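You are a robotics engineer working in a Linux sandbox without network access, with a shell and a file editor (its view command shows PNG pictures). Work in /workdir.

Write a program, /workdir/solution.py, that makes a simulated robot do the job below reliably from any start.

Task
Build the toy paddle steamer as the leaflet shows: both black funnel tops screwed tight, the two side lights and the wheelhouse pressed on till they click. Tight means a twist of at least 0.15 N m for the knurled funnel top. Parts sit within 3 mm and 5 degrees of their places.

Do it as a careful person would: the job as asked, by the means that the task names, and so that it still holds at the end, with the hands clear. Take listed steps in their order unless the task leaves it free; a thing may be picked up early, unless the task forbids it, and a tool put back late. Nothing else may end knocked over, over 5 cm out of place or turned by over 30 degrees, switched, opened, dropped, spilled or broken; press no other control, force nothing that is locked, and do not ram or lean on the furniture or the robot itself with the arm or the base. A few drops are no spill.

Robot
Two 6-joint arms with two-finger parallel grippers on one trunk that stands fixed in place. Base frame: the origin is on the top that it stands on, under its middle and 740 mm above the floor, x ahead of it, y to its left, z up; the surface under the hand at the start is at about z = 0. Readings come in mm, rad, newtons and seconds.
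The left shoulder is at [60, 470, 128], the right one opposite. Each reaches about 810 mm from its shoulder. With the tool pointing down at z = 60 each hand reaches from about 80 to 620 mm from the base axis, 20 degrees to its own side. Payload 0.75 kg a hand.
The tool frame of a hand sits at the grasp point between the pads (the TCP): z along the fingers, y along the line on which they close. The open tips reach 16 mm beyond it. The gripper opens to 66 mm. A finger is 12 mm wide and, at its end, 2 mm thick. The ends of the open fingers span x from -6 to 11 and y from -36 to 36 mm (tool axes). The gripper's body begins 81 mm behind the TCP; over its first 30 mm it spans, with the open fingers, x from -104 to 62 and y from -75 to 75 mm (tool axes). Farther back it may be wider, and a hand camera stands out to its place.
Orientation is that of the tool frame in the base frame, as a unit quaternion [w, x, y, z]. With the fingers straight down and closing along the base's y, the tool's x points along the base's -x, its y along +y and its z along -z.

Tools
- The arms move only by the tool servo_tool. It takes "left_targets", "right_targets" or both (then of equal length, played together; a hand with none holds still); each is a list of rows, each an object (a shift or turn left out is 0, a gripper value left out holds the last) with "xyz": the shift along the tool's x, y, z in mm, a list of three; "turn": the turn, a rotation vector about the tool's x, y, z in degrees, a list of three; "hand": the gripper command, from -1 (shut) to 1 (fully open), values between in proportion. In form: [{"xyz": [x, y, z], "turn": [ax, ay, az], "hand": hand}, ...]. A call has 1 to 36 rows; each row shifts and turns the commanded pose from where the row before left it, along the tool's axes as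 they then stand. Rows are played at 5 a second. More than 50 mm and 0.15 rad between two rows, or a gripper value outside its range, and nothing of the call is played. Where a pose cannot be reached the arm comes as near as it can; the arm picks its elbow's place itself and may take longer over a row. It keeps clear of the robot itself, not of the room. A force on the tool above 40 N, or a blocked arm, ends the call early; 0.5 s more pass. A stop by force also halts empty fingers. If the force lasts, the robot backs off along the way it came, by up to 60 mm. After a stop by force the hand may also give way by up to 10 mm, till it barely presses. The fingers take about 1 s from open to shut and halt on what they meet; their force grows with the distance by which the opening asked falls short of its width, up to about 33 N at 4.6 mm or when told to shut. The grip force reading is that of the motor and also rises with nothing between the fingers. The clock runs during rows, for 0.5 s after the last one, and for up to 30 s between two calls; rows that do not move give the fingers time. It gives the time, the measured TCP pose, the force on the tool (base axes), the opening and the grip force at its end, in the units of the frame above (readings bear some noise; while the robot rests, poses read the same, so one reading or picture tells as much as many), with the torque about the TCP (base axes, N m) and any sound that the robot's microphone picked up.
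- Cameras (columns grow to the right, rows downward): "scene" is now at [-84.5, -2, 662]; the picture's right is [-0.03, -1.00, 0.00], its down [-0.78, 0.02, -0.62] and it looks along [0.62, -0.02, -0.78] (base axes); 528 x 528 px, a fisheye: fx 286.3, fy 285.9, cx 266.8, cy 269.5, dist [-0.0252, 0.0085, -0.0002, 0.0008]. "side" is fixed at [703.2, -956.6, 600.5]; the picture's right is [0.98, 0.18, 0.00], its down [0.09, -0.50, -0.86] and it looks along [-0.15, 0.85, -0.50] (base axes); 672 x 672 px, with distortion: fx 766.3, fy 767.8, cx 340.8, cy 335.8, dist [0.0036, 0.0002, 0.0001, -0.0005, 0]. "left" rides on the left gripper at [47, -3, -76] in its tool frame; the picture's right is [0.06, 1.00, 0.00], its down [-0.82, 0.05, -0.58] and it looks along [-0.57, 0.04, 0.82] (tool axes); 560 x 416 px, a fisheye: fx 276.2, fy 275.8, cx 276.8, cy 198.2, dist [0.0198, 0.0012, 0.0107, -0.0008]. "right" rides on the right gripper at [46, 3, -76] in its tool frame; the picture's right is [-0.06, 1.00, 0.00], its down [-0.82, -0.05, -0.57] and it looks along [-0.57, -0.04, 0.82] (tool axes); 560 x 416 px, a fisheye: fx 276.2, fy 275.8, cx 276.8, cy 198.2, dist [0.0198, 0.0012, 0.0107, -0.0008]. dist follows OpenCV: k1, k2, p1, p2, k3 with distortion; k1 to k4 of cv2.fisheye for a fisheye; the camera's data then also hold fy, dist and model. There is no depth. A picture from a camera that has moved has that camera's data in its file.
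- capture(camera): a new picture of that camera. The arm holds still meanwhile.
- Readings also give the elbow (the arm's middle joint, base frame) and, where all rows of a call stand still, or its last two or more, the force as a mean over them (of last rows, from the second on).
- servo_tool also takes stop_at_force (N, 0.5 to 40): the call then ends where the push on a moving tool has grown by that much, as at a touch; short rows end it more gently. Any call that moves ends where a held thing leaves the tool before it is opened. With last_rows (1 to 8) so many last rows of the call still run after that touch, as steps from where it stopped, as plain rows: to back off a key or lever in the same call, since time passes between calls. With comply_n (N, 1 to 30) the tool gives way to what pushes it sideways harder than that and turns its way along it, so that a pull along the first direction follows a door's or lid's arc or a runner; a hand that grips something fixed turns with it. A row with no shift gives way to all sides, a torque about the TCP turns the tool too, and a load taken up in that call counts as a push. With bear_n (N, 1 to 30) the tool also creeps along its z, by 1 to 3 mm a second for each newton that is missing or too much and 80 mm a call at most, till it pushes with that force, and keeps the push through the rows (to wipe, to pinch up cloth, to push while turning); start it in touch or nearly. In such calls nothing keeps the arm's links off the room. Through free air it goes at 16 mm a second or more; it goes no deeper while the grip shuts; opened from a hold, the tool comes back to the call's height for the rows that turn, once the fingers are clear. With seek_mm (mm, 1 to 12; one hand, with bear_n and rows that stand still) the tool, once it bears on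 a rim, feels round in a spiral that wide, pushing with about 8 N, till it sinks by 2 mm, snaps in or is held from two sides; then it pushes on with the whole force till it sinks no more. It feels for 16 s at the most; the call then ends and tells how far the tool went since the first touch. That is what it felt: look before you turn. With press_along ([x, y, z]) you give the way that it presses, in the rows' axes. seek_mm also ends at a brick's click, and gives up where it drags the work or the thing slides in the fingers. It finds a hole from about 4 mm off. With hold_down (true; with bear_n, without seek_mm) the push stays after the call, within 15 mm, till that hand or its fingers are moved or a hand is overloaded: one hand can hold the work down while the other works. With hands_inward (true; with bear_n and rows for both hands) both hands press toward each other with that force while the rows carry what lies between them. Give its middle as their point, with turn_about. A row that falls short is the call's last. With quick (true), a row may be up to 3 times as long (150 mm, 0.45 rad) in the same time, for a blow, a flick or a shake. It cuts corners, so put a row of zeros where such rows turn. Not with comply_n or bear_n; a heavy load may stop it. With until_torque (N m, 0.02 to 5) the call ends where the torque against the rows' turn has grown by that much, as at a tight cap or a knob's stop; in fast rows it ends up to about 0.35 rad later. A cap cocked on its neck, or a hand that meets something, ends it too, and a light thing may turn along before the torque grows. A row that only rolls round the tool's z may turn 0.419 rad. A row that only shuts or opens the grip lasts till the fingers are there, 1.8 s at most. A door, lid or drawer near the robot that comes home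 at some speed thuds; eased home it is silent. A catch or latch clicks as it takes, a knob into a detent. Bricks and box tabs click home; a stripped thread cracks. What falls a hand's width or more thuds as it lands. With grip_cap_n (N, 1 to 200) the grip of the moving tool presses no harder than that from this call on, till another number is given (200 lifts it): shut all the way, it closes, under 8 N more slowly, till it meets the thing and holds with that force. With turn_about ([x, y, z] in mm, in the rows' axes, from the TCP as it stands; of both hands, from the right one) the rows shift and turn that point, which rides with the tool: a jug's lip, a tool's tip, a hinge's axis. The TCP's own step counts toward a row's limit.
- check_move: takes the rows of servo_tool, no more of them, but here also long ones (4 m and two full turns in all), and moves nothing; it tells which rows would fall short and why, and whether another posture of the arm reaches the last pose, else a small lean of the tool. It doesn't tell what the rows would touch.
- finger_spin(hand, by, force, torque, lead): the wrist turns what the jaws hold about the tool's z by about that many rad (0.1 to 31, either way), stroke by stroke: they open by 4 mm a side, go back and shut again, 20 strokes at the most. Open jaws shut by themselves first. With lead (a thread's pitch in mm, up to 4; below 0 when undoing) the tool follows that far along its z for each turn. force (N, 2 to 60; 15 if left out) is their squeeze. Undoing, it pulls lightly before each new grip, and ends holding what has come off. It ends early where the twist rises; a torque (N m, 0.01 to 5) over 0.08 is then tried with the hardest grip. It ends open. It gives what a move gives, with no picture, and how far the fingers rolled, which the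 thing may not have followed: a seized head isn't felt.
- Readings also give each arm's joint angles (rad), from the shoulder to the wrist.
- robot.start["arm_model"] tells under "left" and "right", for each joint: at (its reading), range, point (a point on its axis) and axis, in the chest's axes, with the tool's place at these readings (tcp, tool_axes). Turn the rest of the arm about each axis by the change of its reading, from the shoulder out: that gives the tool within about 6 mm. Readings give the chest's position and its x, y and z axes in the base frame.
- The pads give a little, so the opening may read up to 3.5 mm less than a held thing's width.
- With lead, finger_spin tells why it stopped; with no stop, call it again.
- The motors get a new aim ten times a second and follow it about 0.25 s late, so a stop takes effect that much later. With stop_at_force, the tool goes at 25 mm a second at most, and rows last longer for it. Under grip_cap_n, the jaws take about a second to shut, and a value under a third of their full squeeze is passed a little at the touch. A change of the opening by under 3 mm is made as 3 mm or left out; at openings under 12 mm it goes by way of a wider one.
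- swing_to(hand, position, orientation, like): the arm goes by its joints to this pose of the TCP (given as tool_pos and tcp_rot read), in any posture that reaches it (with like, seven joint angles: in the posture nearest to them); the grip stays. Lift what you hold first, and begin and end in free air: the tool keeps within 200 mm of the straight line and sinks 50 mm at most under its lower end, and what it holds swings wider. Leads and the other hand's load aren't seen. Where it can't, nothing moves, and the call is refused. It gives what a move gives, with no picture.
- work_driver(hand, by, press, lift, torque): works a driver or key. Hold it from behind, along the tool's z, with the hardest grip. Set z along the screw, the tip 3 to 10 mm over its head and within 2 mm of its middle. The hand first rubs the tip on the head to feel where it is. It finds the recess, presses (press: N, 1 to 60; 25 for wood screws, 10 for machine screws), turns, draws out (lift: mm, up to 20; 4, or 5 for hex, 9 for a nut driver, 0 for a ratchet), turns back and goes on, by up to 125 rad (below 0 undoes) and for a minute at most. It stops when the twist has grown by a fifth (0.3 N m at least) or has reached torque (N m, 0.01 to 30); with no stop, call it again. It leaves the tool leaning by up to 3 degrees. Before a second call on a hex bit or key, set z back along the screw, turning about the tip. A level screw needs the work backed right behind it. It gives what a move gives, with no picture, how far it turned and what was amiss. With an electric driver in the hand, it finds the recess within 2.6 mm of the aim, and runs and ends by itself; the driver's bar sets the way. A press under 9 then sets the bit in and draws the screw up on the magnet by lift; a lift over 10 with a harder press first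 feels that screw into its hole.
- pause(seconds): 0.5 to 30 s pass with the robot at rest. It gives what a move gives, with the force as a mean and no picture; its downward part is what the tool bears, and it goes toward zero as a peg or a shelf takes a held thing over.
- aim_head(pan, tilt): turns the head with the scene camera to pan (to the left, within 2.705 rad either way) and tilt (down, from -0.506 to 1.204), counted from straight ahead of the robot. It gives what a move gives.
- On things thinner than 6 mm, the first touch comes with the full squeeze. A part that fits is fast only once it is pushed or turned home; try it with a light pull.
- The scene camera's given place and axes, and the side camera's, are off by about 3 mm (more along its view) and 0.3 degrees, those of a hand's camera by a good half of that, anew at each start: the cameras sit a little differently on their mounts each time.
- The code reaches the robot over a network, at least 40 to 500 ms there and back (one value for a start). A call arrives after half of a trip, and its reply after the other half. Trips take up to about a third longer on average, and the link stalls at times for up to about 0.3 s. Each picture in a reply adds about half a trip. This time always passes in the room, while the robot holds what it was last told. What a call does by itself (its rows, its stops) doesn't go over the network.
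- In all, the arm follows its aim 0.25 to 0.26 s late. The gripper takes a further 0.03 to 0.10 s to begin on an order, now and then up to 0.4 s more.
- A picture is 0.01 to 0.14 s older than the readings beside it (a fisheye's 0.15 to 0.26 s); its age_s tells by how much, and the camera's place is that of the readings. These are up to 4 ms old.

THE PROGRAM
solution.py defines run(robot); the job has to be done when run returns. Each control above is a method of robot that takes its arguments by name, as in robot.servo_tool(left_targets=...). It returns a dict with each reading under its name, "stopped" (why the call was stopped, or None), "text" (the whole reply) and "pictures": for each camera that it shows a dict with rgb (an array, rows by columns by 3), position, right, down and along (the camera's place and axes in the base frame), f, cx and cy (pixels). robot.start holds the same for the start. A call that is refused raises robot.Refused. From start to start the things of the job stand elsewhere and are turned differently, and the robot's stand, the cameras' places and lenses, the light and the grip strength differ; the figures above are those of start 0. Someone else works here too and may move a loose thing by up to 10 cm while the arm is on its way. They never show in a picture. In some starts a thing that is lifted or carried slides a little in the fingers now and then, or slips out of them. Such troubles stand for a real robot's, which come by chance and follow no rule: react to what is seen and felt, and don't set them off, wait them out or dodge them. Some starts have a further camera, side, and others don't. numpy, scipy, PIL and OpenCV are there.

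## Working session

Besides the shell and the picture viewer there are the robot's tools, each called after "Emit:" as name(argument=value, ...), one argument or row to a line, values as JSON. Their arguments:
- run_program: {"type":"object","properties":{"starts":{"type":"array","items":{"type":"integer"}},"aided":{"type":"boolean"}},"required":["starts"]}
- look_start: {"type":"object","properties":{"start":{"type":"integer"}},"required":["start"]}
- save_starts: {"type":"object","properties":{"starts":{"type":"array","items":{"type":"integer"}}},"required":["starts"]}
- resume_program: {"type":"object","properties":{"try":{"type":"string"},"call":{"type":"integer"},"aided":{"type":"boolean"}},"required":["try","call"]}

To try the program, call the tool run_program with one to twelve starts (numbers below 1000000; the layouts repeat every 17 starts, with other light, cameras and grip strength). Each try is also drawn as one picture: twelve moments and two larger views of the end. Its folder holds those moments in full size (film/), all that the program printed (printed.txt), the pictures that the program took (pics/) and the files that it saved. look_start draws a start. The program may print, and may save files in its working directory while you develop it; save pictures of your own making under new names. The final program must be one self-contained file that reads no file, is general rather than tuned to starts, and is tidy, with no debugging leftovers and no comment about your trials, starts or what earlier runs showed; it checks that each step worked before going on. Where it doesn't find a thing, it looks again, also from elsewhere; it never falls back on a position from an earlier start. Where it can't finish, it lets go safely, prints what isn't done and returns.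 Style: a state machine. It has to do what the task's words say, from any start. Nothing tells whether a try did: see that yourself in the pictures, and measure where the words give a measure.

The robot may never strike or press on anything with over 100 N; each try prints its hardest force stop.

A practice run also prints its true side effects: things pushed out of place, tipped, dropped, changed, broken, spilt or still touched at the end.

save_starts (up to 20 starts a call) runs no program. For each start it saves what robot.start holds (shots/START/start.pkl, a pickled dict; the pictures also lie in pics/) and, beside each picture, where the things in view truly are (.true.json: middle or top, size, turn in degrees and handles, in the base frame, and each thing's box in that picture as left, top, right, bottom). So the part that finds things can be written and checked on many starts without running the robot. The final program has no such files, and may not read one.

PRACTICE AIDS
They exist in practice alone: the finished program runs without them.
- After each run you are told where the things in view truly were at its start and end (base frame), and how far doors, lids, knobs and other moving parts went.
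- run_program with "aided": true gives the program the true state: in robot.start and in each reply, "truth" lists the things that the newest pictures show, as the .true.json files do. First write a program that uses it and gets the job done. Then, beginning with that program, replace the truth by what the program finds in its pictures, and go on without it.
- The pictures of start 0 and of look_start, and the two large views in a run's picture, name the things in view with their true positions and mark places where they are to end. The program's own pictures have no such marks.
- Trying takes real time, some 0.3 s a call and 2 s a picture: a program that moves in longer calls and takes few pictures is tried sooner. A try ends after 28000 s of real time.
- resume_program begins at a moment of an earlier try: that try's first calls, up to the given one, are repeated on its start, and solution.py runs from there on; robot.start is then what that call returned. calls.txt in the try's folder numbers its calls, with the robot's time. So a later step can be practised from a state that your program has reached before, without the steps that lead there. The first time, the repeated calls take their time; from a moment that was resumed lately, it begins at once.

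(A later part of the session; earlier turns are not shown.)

View /workdir/w/t.png

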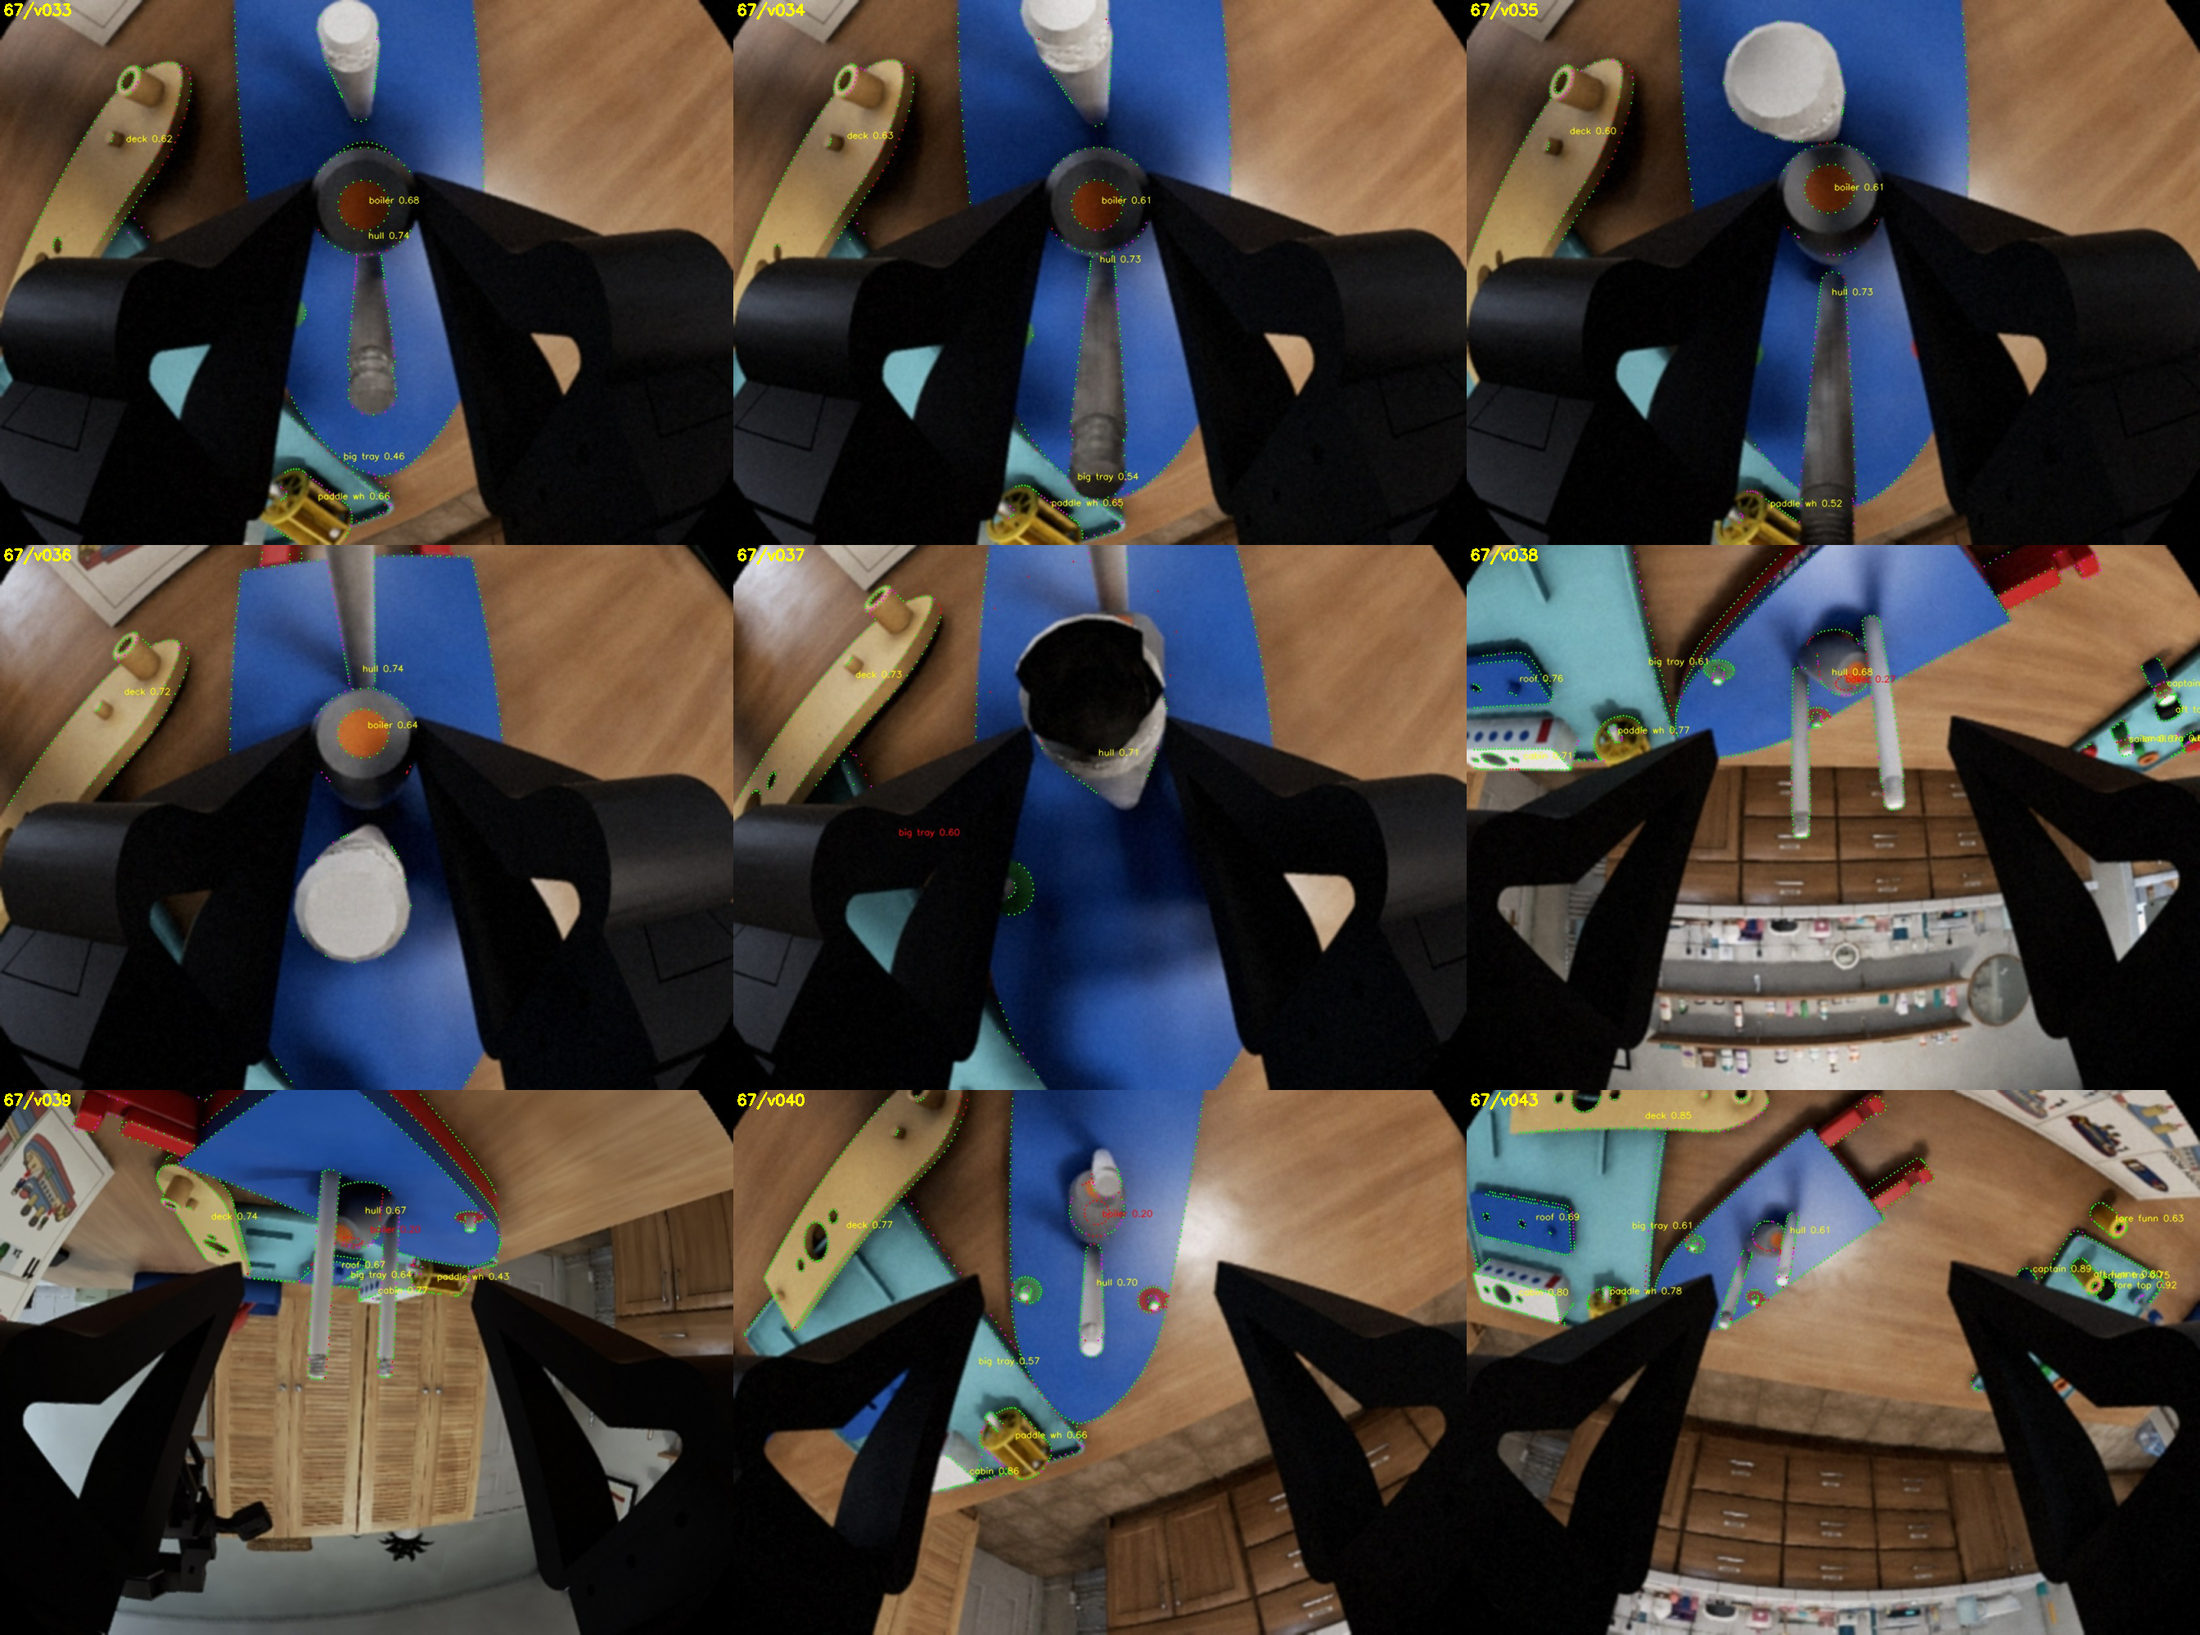

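```bash
cd /workdir/src; cat e_parts.py g_arm.py i_world.py
```

```text
# ---------------------------------------------------------------------------
# The toy's parts (x toward the bow, z up), how they rest and how to hold them
# ---------------------------------------------------------------------------

DOWN = turn(1, np.pi)
SPINS = turn(2, rad(np.arange(0, 360, 15)))
HALF_TURNS = turn(2, np.array([0, np.pi]))
NO_TURN = np.eye(4)[None]
PAD_MIDDLE = 3.0


class Kind:
    """A sort of thing: its shape, the patches of paint that give it away, and its grips.

    A patch is {paint: (x, z, area)}. A pinch is (x, z, width, dislike); depth is how far
    along the fingers it lies. A thing without spins is round, and with a length it can also
    be held end to end. Rough is how far the shape may be from the real one.
    """

    def __init__(self, shape, patches, pinches=(), depth=13, spins=None, rests=(), rough=0.15, length=0,
                 across=PAD_MIDDLE, hover=45.0):
        self.shape, self.patches, self.rough, self.hover = shape, patches, rough, hover
        self.large = bool(shape.radius > 65)
        self.round = spins is None and bool(pinches)
        self.same = SPINS if self.round else NO_TURN
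        self.rests = [raised(T, -apply(T, shape.points)[:, 2].min()) for T in rests or [np.eye(4)]]
        self.probes = shape.points[np.unique(shape.points // 9, axis=0, return_index=True)[1]]
        if pinches:
            spins = NO_TURN if spins is None else spins
            tilts = rad(np.arange(-140, 141, 10) if self.round else np.arange(-60, 61, 10))
            pinch, spin, tilt = grid(np.arange(len(pinches)), np.arange(len(spins)), tilts)
            x, z, self.widths, self.dislikes = np.array(pinches, float)[pinch].T
            self.grips = pose(np.c_[x, 0 * x, z]) @ spins[spin] @ turn(1, -tilt) @ DOWN
            if length:
                ends = pose((0, 0, length / 2)) @ turn(0, np.array([1, -1]) * np.pi / 2) @ DOWN
                self.grips = np.concatenate([self.grips, ends])
                self.widths, self.dislikes = np.r_[self.widths, length, length], np.r_[self.dislikes, 1, 1]
            self.grips = self.grips @ pose((-across, 0, -depth))

    def landings(self, rest):
        """Tilts from a resting pose at which a thing may be let go, with their costs; it rights itself."""
        if not self.round or rest[2, 2] < 0.5:
            return [(UPRIGHT, 0.5 * self.round)]
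        radius = self.shape.high[0]
        angle = min(0.35, 0.55 * np.arctan2(radius, self.shape.centre[2]))
        return [(UPRIGHT, 0)] + [(raised(turn(1, side * angle), radius * np.sin(angle)), 0.8) for side in (-1, 1)]


UPRIGHT, LYING, INVERTED = np.eye(4), turn(1, np.pi / 2), turn(1, np.pi)
ROD_X, ROD_TOP, TRAY_FLOOR = 28, 134.5, 4
ROD_HOLES = [(-ROD_X, 0, 4.9, HOLE), (ROD_X, 0, 4.9, HOLE)]
BOILER_HOLE = (0, 0, 14.7, HOLE)


def hull_shape():
    plan = np.array(mirrored([(-88, 50), (75, 50), (95, 48), (117, 42.7), (140, 33.1), (156, 23.3),
                              (165, 16.3), (174.8, 0)]))
    inset = np.c_[np.where(plan[:, 0] > 150, 1, -1 * (plan[:, 0] < 0)), np.sign(plan[:, 1])]
    solids = [prism(plan, 20.4, 33, BLUE, BOILER_HOLE, (57, 40, 9.3, RED), (57, -40, 9.3, GREEN)),
              prism(plan - inset, 0, 30, RED)]
    for side in (-1, 1):
        fork = (side * 28.4, side * 41.3)
        solids += [box((-144, -88), fork, (6.5, 24.5), RED), box((-144, -134.5), fork, (24.5, 37), RED),
                   box((-123, -88), fork, (24.5, 32.5), RED), rod(3.1, 33, 42, STEEL, 57, side * 40),
                   Lathe([(0, 33, STEEL), (4.55, 33, STEEL), (4.55, 123, STEEL), (4, 124, STEEL),
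                          (4, ROD_TOP - 1, STEEL), (3, ROD_TOP, STEEL), (0, ROD_TOP, STEEL)], side * ROD_X, 0, 3)]
    return Shape(*solids)


def deck_shape():
    plan = mirrored([(-82.2, 29.2), (110, 29.2), (124, 27.9), (135, 23.8), (147, 16.6), (154, 9.8), (158.8, 0)])
    socket = Lathe([(0, 8, TAN), (7.6, 8, TAN), (7.6, 27.4, TAN), (4.3, 27.4, TAN), (0, 27.4, HOLE)], 139.3)
    return Shape(prism(plan, 0, 8, TAN, BOILER_HOLE, *ROD_HOLES), socket,
                 rod(3, 8, 15.7, TAN, -69), rod(3, 8, 15.7, TAN, 108))


def tray_shape(x, y, *fittings):
    walls = [box((12 - x, x - 12), (side * y, side * (y - 3)), (1, 13.1), TEAL, spacing=7) for side in (-1, 1)]
    walls += [box((side * x, side * (x - 3)), (12 - y, y - 12), (1, 13.1), TEAL, spacing=7) for side in (-1, 1)]
    corner = np.array([x, y]) - [(0, 12), (3, 12), (3.5, 3.5), (12, 3), (12, 0)]
    walls += [prism(corner * sides, 1, 13.1, TEAL, spacing=7) for sides in mirrored([(-1, 1), (1, 1)])]
    return Shape(prism(rounded(-x, x, y, 12), 0, TRAY_FLOOR, TEAL, spacing=7), *walls, *fittings)


def lathe(*profile, spacing=2.0):
    return Shape(Lathe(profile, spacing=spacing))


def flat_pinches(places, middle, z, width):
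    return [(x, z, width, ((x - middle) / 45) ** 2) for x in places]


def light_kind(paint):
    shape = lathe((0, 0, HOLE), (3.5, 0, HOLE), (7.9, 0, paint), (7.9, 15, paint), (5.8, 21.7, paint),
                  (0, 22.8, paint), spacing=1.5)
    return Kind(shape, {paint: (0, 11, 300)}, [(0, 10, 16, 0)], rests=[UPRIGHT, LYING], length=22.8)


def figure_kind(paint, cap):
    shape = lathe((0, 0, paint), (9.25, 0, paint), (9.25, 14.4, paint), (7.2, 24, paint), (8, 26.5, SKIN),
                  (8, 32, SKIN), (8.4, 32.1, WHITE), (cap, 37.5, WHITE), (0, 37.5, WHITE))
    return Kind(shape, {paint: (0, 11, 280)}, [(0, 13, 18.5, 0), (0, 33, 16.5, 1.5)], rests=[UPRIGHT, LYING])


def mast_shape():
    pole = Lathe([(0, 0, PALE), (4, 0, PALE), (4, 46, PALE), (9, 46, BLUE), (9, 57.8, BLUE),
                  (4, 57.8, BLUE), (4, 99, PALE), (3, 100, PALE), (0, 100, PALE)])
    flag = [(x, y, z) for x, z in ((-3, 77), (-3, 96), (-25, 85.5), (-25, 86.5)) for y in (-0.7, 0.7)]
    return Shape(pole, Block(flag, RED, spacing=1.2))


HULL = Kind(hull_shape(), {BLUE: (30, 32, 20000)},
            [(x, z, 9.1, z / 80 + 3 * (x < 0)) for x in (-ROD_X, ROD_X) for z in (52, 97, 132.5)], 8, SPINS)
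BOILER = Kind(lathe((0, 0, GREY), (13.8, 0, GREY), (13.8, 35.5, GREY), (10.8, 41, GREY), (6.1, 41, GREY),
                    (0, 41, ORANGE)), {ORANGE: (0, 41, 115), GREY: (0, 21, 950)}, [(0, 31, 28, 0)], rests=[UPRIGHT, LYING])
WHEEL = Kind(Shape(rod(23.2, -24.7, 24.7, YELLOW, spacing=3), rod(4.1, 24.7, 41, WHITE), rod(4.1, -41, -24.7, WHITE)),
             {YELLOW: (0, 0, 2200)}, [(0, 0, 46, 0)], depth=3, rests=[LYING], rough=0.3)
WHEEL.same = np.concatenate([SPINS, INVERTED @ SPINS])
DECK = Kind(deck_shape(), {TAN: (35, 7, 11000)}, flat_pinches(range(-60, 106, 15), 35, 3.5, 58.4), 15, HALF_TURNS)
CABIN = Kind(Shape(prism(rounded(-46.2, 88.1, 23.2, 6), 0, 34, WHITE, BOILER_HOLE, *ROD_HOLES)),
             {WHITE: (23, 25, 6500)}, flat_pinches(range(-30, 76, 15), 25, 22, 46.4), 13, HALF_TURNS)
ROOF = Kind(Shape(prism(rounded(-52, 94.1, 28, 7.7), 0, 7.2, BLUE, *ROD_HOLES), rod(3.8, 7.2, 17.3, BLUE, 72)),
            {BLUE: (21, 6, 7500)}, flat_pinches(range(-30, 76, 15), 21, 3.0, 56), 15, HALF_TURNS)
FUNNEL = Kind(lathe((0, 0, HOLE), (5, 0, HOLE), (11.8, 0, YELLOW), (11.8, 39, YELLOW), (10.8, 40, YELLOW),
                    (5, 40, YELLOW), (0, 40, HOLE)),
              {YELLOW: (0, 20, 800)}, [(0, 24, 23.6, 0)], rests=[UPRIGHT, LYING])
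TOP = Kind(lathe(*[(r, z, GLOSSY_BLACK) for r, z in ((0, 0), (14.25, 0), (14.25, 14.5), (13.2, 15.5), (0, 15.5))]),
           {BLACK: (0, 8, 720), GLOSSY_BLACK: (0, 8, 720)}, [(0, 8, 28.5, 0)], depth=11, rests=[UPRIGHT, LYING],
           across=0, hover=30)
HOUSE = Kind(lathe((0, 0, PALE), (16.4, 0, PALE), (16.4, 11.7, PALE), (16.4, 21.6, BLACK), (16.4, 24.2, PALE),
                   (17.4, 24.2, RED), (17.4, 25.4, RED), (8.3, 29, RED), (0, 29.8, RED)),
             {RED: (0, 27, 780)}, [(0, 12, 32.8, 0)], rests=[UPRIGHT, LYING])
RING = Kind(lathe(*[(12.7 + 4.5 * np.sin(a), 4.5 - 4.5 * np.cos(a), ORANGE) for a in np.linspace(0, 2 * np.pi, 17)]),
            {ORANGE: (0, 4.5, 650)}, [(0, 3.5, 34, 0)], depth=15)
MAST = Kind(mast_shape(), {BLUE: (0, 52, 250)}, [(0, 51, 18, 0), (0, 70, 8, 1.5)], spins=SPINS)
SMALL_TRAY = Kind(tray_shape(130.3, 100.2, rod(9, 4, 24, TEAL, -92, 60)), {TEAL: (0, 5, 42000)}, rough=3)
BIG_TRAY = Kind(tray_shape(145, 133.2), {TEAL: (0, 5, 50000)}, rough=3)
EASEL = Kind(Shape(box((0, 188), (-210, 210), (0, 2), PALE, spacing=8),
                   Block([(x + t, y, z) for x, z in ((188, 0), (44, 260)) for t in (0, 3) for y in (-210, 210)],
                         PALE, spacing=8)), {PALE: (70, 2, 55000)}, rough=3)
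BIN = Kind(Shape(Block([(x, y, 0) for x, y in rounded(-119, 119, 77, 20)]
                       + [(x, y, 60) for x, y in rounded(-135, 135, 106, 25)], BLUE, spacing=8),
                 box((-115, 115), (-85, 85), (55, 72), UNSEEN, spacing=30)), {BLUE: (0, 35, 35000)}, rough=5)
TRAYS, PLATES = (SMALL_TRAY, BIG_TRAY), (DECK, ROOF)
FURNITURE = TRAYS + (EASEL, BIN)

THINGS = {
    "hull": HULL, "big tray": BIG_TRAY, "small tray": SMALL_TRAY, "easel": EASEL, "first bin": BIN, "second bin": BIN,
    "boiler": BOILER, "paddle wheel": WHEEL, "deck": DECK, "cabin": CABIN, "roof": ROOF,
    "green light": light_kind(GREEN), "red light": light_kind(RED), "aft funnel": FUNNEL, "fore funnel": FUNNEL,
    "aft top": TOP, "fore top": TOP, "wheelhouse": HOUSE, "sailor": figure_kind(GREEN, 6.6),
    "captain": figure_kind(BLUE, 8.3), "life ring": RING, "mast": MAST,
}


class Step:
    """One step of the leaflet: a part's seat on another, and how far it slides down to get there.

    Drop is how much of that way it may go on its own where the fingers cannot follow.
    """

    def __init__(self, part, base, place, slide, fastening=None, drop=0, axes=UPRIGHT):
        self.part, self.base, self.seat = part, base, pose(place) @ axes
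        self.slide, self.fastening, self.drop = slide, fastening, drop
        self.care = 6 if fastening else 1


PRESSED, SCREWED = "pressed", "screwed"
HULL_STEPS = [
    Step("boiler", "hull", (0, 0, 20.4), 12.6, drop=8),
    Step("paddle wheel", "hull", (-128.2, 0, 29), 30, axes=turn(0, np.pi / 2)),
    Step("green light", "hull", (57, -40, 33), 9, PRESSED),
    Step("red light", "hull", (57, 40, 33), 9, PRESSED),
    Step("deck", "hull", (0, 0, 33.6), ROD_TOP - 33.6, drop=8),
    Step("cabin", "hull", (0, 0, 41.7), ROD_TOP - 41.7),
    Step("roof", "hull", (0, 0, 76.2), ROD_TOP - 76.2, drop=4),
]
TOPSIDE_STEPS = [
    Step("aft funnel", "hull", (-ROD_X, 0, 83.5), ROD_TOP - 83.5),
    Step("fore funnel", "hull", (ROD_X, 0, 83.5), ROD_TOP - 83.5),
    Step("aft top", "hull", (-ROD_X, 0, 123.5), ROD_TOP - 123.5, SCREWED),
    Step("fore top", "hull", (ROD_X, 0, 123.5), ROD_TOP - 123.5, SCREWED),
    Step("wheelhouse", "roof", (72, 0, 7.2), 10.1, PRESSED),
    Step("sailor", "deck", (-69, 0, 8), 7.7),
    Step("captain", "deck", (108, 0, 8), 7.7),
    Step("life ring", "deck", (139.3, 0, 8), 19.4, drop=12),
    Step("mast", "deck", (139.3, 0, 8), 19.4),
]
STEPS = HULL_STEPS + TOPSIDE_STEPS


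# ---------------------------------------------------------------------------
# The arms: kinematics, bulk, and what is known of their errors
# ---------------------------------------------------------------------------

UPPER_ARM, FOREARM, HAND = np.array([59.5, 0, 300]), 300.0, 199.8
LOWEST = np.array([-2.2, -1.7, 0.45, -2.9, 0.3, -2.9])
HIGHEST = np.array([2.2, 1.17, 2.9, 2.9, 2.08, 2.9])
STIFFNESS = np.array([43, 265, 227, 10.4, 90, 10.4]) * 1000
WANDER = sigmas(0.5, 0.0018)
FULL_OPENING = 66.0
TIP = np.array([PAD_MIDDLE, 0, 16])


def chain(q):
    """The frames of the six joints and of the tool, from the shoulder."""
    frames, T = [], np.eye(4)
    links = [(0, 0, 0), (0, 0, 0), UPPER_ARM, (0, 0, FOREARM), (0, 0, 0), (0, 0, 0)]
    for joint, (axis, link) in enumerate(zip((2, 1, 1, 2, 1, 2), links)):
        T = T @ pose(link) @ turn(axis, q[..., joint])
        frames.append(T)
    return frames + [T @ pose((0, 0, HAND))]


def wrist_reach(q):
    """How far the wrist is in front of the arm's upright axis."""
    return (UPPER_ARM[0] * np.cos(q[..., 1]) + UPPER_ARM[2] * np.sin(q[..., 1])
            + FOREARM * np.sin(q[..., 1] + q[..., 2]))


def joint_twists(frames):
    """Each joint's motion as a twist about the origin, one column for each."""
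    axes = np.array([T[:3, axis] for T, axis in zip(frames, (2, 1, 1, 2, 1, 2))])
    return np.hstack([np.cross([T[:3, 3] for T in frames[:6]], axes), axes]).T


def solve(T):
    """Joint angles for tool poses given from the shoulder; the elbow is straight where they are too far."""
    wrist = T[..., :3, 3] - HAND * T[..., :3, 2]
    upper, crook = norm(UPPER_ARM), np.arctan2(UPPER_ARM[0], UPPER_ARM[2])
    bend = np.arccos(np.clip(((wrist ** 2).sum(-1) - upper ** 2 - FOREARM ** 2) / (2 * upper * FOREARM), -1, 1))
    swivel = heading(wrist)
    shoulder = (np.arctan2(np.hypot(wrist[..., 0], wrist[..., 1]), wrist[..., 2]) - crook
                - np.arctan2(FOREARM * np.sin(bend), upper + FOREARM * np.cos(bend)))
    M = turn(1, -shoulder - bend - crook) @ turn(2, -swivel) @ T
    return np.stack([swivel, shoulder, bend + crook, np.arctan2(M[..., 1, 2], M[..., 0, 2]),
                     np.arccos(np.clip(M[..., 2, 2], -1, 1)), np.arctan2(M[..., 2, 1], -M[..., 2, 0])], -1)


# A finger's sections: (z, least x, most x, inner y, outer y), with y counted from the opening.
FINGER = np.array([(16, -1.6, 8.6, 0, 0.1), (-14, -12.7, 14.2, 3.1, 14.5), (-40, -22.3, 19.1, 5.7, 27),
                   (-46, -27.5, 27, 6.6, 28.5), (-81, -22, 25, 8, 28.5)])
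HAND_BOXES = [((-25, 22), (-75, 75), (-108, -81)), ((-38, 18), (-30, 30), (-170, -87)),
              ((-22, 22), (-32, 32), (-222, -170)), ((-114, -61), (-23, 23), (-139, -93)),
              ((-65, -35), (-12, 12), (-135, -112)), ((42, 62), (-10, 10), (-94, -74)),
              ((20, 50), (-10, 10), (-110, -88))]


def finger_blocks(side, opening, tip_paint, margin):
    corners = [[(x, side * (y + opening / 2), row[0]) for x in row[1:3] for y in row[3:]] for row in FINGER]
    return [Block(corners[0] + corners[1], tip_paint, margin=margin, spacing=1),
            Block(corners[1] + corners[2], UNSEEN, margin=margin, spacing=20),
            Block(corners[2] + corners[3] + corners[4], UNSEEN, margin=2 * margin, spacing=20)]


def hand_balls():
    """Balls (x, y, z, radius, side) that cover the hand; a side of +1 or -1 moves with that finger."""
    balls = []
    for z in (15.4, 11, 5, -2, -10, -19, -29, -40, -52, -68):
        low, high, inner, outer = (np.interp(-z, -FINGER[:, 0], FINGER[:, k]) for k in range(1, 5))
        radius = max(1, (outer - inner) / 2)
        for x in np.linspace(low + radius, high - radius, 2 if z > 6 else 3):
            balls += [(x, side * (inner + radius), z - max(0, z + radius - 16), radius, side) for side in (-1, 1)]
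    for spans in HAND_BOXES:
        half = min(14, *((high - low) / 2 for low, high in spans))
        steps = [np.linspace(low + half, high - half, int((high - low) / (1.7 * half) + 0.3)) for low, high in spans]
        balls += [(*centre, 1.2 * half, 0) for centre in zip(*grid(*steps))]
    return np.array(balls)


BALLS = hand_balls()
PALM = Shape(*(box(*spans, UNSEEN, spacing=30) for spans in HAND_BOXES))
FINGERS = {side: Shape(*finger_blocks(side, 0, UNSEEN, 0.6)) for side in (-1, 1)}
OPEN_FINGERS = Shape(*finger_blocks(-1, FULL_OPENING, BLACK, 0), *finger_blocks(1, FULL_OPENING, BLACK, 0))
LINK = Shape(rod(36, -30, 320, UNSEEN, spacing=30))
FOOT = Shape(rod(115, -128, -100, UNSEEN, spacing=30), rod(70, -100, 40, UNSEEN, spacing=30))
UPPER_BALLS = np.array([(0, 0, z, 24) for z in range(80, 241, 32)] + [(5, 0, 290, 50), (55, 0, 300, 55)], float)
FORE_BALLS = np.array([(0, 0, z, 36) for z in (60, 100, 140, 180, 220, 260, 300)], float)
LINK_RADII = np.r_[UPPER_BALLS[:, 3], FORE_BALLS[:, 3]] + 8


def hand_centres(opening):
    """The balls' centres in the tool's frame, for one opening or for many."""
    return BALLS[:, :3] + np.multiply.outer(opening, np.outer(BALLS[:, 4], [0, 0.5, 0]))


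class Joints(Frame):
    """The tool's pose from the shoulder: joint angles as read, plus unknown offsets."""

    def __init__(self, belief, base):
        super().__init__(belief, base, sigma=np.array([0.025, 0.025, 0.03, 0.05, 0.05, 0.05]))
        self.read, self.offset = np.zeros(6), np.zeros(6)

    def own_slope(self, above):
        return joint_twists([above @ T for T in chain(self.read + self.offset)])

    def nudge(self, change):
        self.offset = self.offset + change
        self.local = chain(self.read + self.offset)[6]


class Arm:
    """Where an arm, its tool and its camera truly are; angles are counted as the motors read them."""

    def __init__(self, belief, name, start):
        self.name, self.side = name, 1 if name == "left" else -1
        self.shoulder = pose((60, 470 * self.side, 128))
        self.base = Frame(belief, None, self.shoulder, sigmas(5, 0.01))
        self.joints = Joints(belief, self.base)
        self.tool = Frame(belief, self.joints, sigma=WANDER)
        mount = inverse(self.read_pose(start)) @ camera_pose(start["pictures"][name])
        self.camera = Frame(belief, self.tool, mount, sigmas(2, 0.005))
        self.mount = mount
        self.held, self.calibrated = None, False
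        self.note(start)

    def read_pose(self, reply):
        w, x, y, z = reply[self.name + "_tcp_rot"]
        return pose(reply[self.name + "_tool_pos"], Rotation.from_quat([x, y, z, w]).as_matrix())

    def note(self, reply):
        self.width, self.readings = reply[self.name + "_width"], reply[self.name + "_joint angles"]
        self.force = reply[self.name + "_ft_force"]
        self.note_pose(self.read_pose(reply))

    def note_pose(self, read_pose):
        """Takes a new reading; what the arm's model misses is forgotten as the posture changes."""
        q = solve(inverse(self.shoulder) @ read_pose)
        kept = np.exp(-(norm(q - self.joints.read) / 0.5) ** 1.3)
        self.joints.read = q
        self.joints.nudge(0)
        tool, cov = self.tool, self.tool.belief.cov
        tool.local = nudged(np.eye(4), kept * difference(tool.local, np.eye(4)))
        cov[tool.span] *= kept
        cov[:, tool.span] *= kept
        tool.loosen(WANDER * np.sqrt(1 - kept ** 2))

    @property
    def q(self):
        return self.joints.read

    def angles(self, T):
        """The readings at which the tool truly has these poses."""
        return solve(inverse(self.base.local) @ T @ inverse(self.tool.local)) - self.joints.offset

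    def frames(self, q):
        """The true frames of the upper arm, the forearm and the tool at these readings."""
        frames = chain(q + self.joints.offset)
        return [self.base.local @ T for T in (frames[1], frames[2], frames[6] @ self.tool.local)]

    def link_centres(self, q):
        upper, fore, _ = self.frames(q)
        return np.concatenate([apply(upper, UPPER_BALLS[:, :3]), apply(fore, FORE_BALLS[:, :3])], -2)

    def leeway(self, q):
        """How far these postures are from the nearest end of a joint, or from a straight elbow."""
        return np.minimum(np.minimum(q - LOWEST, HIGHEST - q).min(-1), q[..., 2] + self.joints.offset[2] - 0.4)

    def placed(self):
        upper, fore, tool = self.frames(self.q)
        return [(FOOT, self.shoulder), (LINK, upper), (LINK, fore), (PALM, tool)] + [
            (shape, tool @ pose((0, side * self.width / 2, 0))) for side, shape in FINGERS.items()]


# ---------------------------------------------------------------------------
# The world as the robot knows it
# ---------------------------------------------------------------------------

class World:
    def __init__(self, start):
        self.belief = Belief()
        self.arms = [Arm(self.belief, name, start) for name in ("left", "right")]
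        self.head = Frame(self.belief, sigma=sigmas(3.5, 0.006))
        self.things = {name: Thing(self.belief, name, kind) for name, kind in THINGS.items()}
        self.hull = self.things["hull"]
        self.gains = {}

    def other(self, arm):
        return self.arms[self.arms[0] is arm]

    def known(self, *left_out):
        return [thing for thing in self.things.values()
                if thing.found and thing not in left_out and (self.hull.found or not thing.rides_on(self.hull))]

    def family(self, thing):
        """A thing and all that rides on it."""
        return [thing] + [other for other in self.things.values() if other.found and other.rides_on(thing)]

    def body(self, thing):
        return [(member.kind.shape, inverse(thing.pose()) @ member.pose()) for member in self.family(thing)]

    def placed(self, *left_out):
        return [thing.placed() for thing in self.known(*left_out)]

    def seat(self, step):
        """Where a step's part belongs, even if the part that carries it is not on the boat yet."""
        base = self.things[step.base]
        if base is self.hull or base.rides_on(self.hull):
            return base.pose() @ step.seat
        return self.seat(next(earlier for earlier in STEPS if earlier.part == step.base)) @ step.seat

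    def seated(self, step):
        """Whether a step's part is where it belongs."""
        thing, seat = self.things[step.part], self.seat(step)
        twist = difference(thing.pose(), seat)
        axis = min(between(thing.pose()[:3, 2], (seat @ same)[:3, 2]) for same in thing.kind.same)
        return norm(twist[:3]) < 2.5 and (axis if thing.kind.round else norm(twist[3:])) < 0.07

    def likely_place(self, thing):
        """Where a thing was last, or else the middle of the tray for things of its size."""
        if thing.pose()[:3, 3].any():
            return np.r_[apply(thing.pose(), thing.kind.shape.centre)[:2], 15]
        tray = self.things["big tray" if thing.kind.large or thing.kind in (BOILER, WHEEL) else "small tray"]
        return np.r_[tray.pose()[:2, 3], 15] if tray.found and thing is not self.hull else np.array([500.0, 0, 15])

    def arm_shapes(self):
        return [pair for arm in self.arms for pair in arm.placed()]

    def floor(self, place):
        """The height of the table, tray or boat on which something at this place would lie."""
        trays = [thing.placed() for thing in self.known() if thing.kind in TRAYS]
        boat = [thing.placed() for thing in self.known() if thing in self.family(self.hull)]
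        rays = unit(np.array([(x, y, -1000.0) for x in (-7, 0, 7) for y in (-7, 0, 7)]))
        tray, boat = (1000 - np.minimum(Hits(below, np.r_[place[:2], 1000], rays).depth, 1000) for below in (trays, boat))
        return np.median(np.maximum(np.minimum(tray, TRAY_FLOOR), boat))

    def doubt_trays(self):
        """Allows for a shove that the trays may have had."""
        for thing in self.known():
            if thing.kind in TRAYS:
                thing.loosen(sigmas((4, 4, 0), (0, 0, 0.02)))

    def tray_wall_under(self, thing):
        """The tray whose wall a round thing stands astride of, if any."""
        T = thing.pose()
        for tray in self.known() if thing.kind.round and T[2, 2] > 0.9 and T[2, 3] < 9 else ():
            beyond = np.abs(apply(inverse(tray.pose()), T[:3, 3])) - tray.kind.shape.high
            if tray.kind in TRAYS and -6.5 < beyond[:2].max() < 3.5:
                return tray
        return None

    def view(self, name, data):
        """Takes in a picture from the head's camera or a hand's."""
        picture = Picture(data)
        arm = next((arm for arm in self.arms if arm.name == name), None)
        if arm:
            arm.note_pose(picture.read_pose @ inverse(arm.mount))
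            camera = arm.camera
        else:
            camera = self.head
            camera.put(None, picture.read_pose, sigmas(3.5, 0.006))
        gain, weight = self.gains.get(name, (np.ones(3), 0))
        placed = [thing.placed() for thing in self.known() if thing.kind not in TRAYS] + self.arm_shapes()
        new_gain, new_weight = picture.cast(camera.pose(), gain, placed)
        self.gains[name] = gain + (new_gain - gain) * new_weight / (weight + new_weight), min(weight + new_weight, 8)
        picture.balance(self.gains[name][0])
        view = View(self, camera, picture)
        if arm and not arm.calibrated and arm.width > FULL_OPENING - 0.5:
            view.calibrate(arm)
        return view
```

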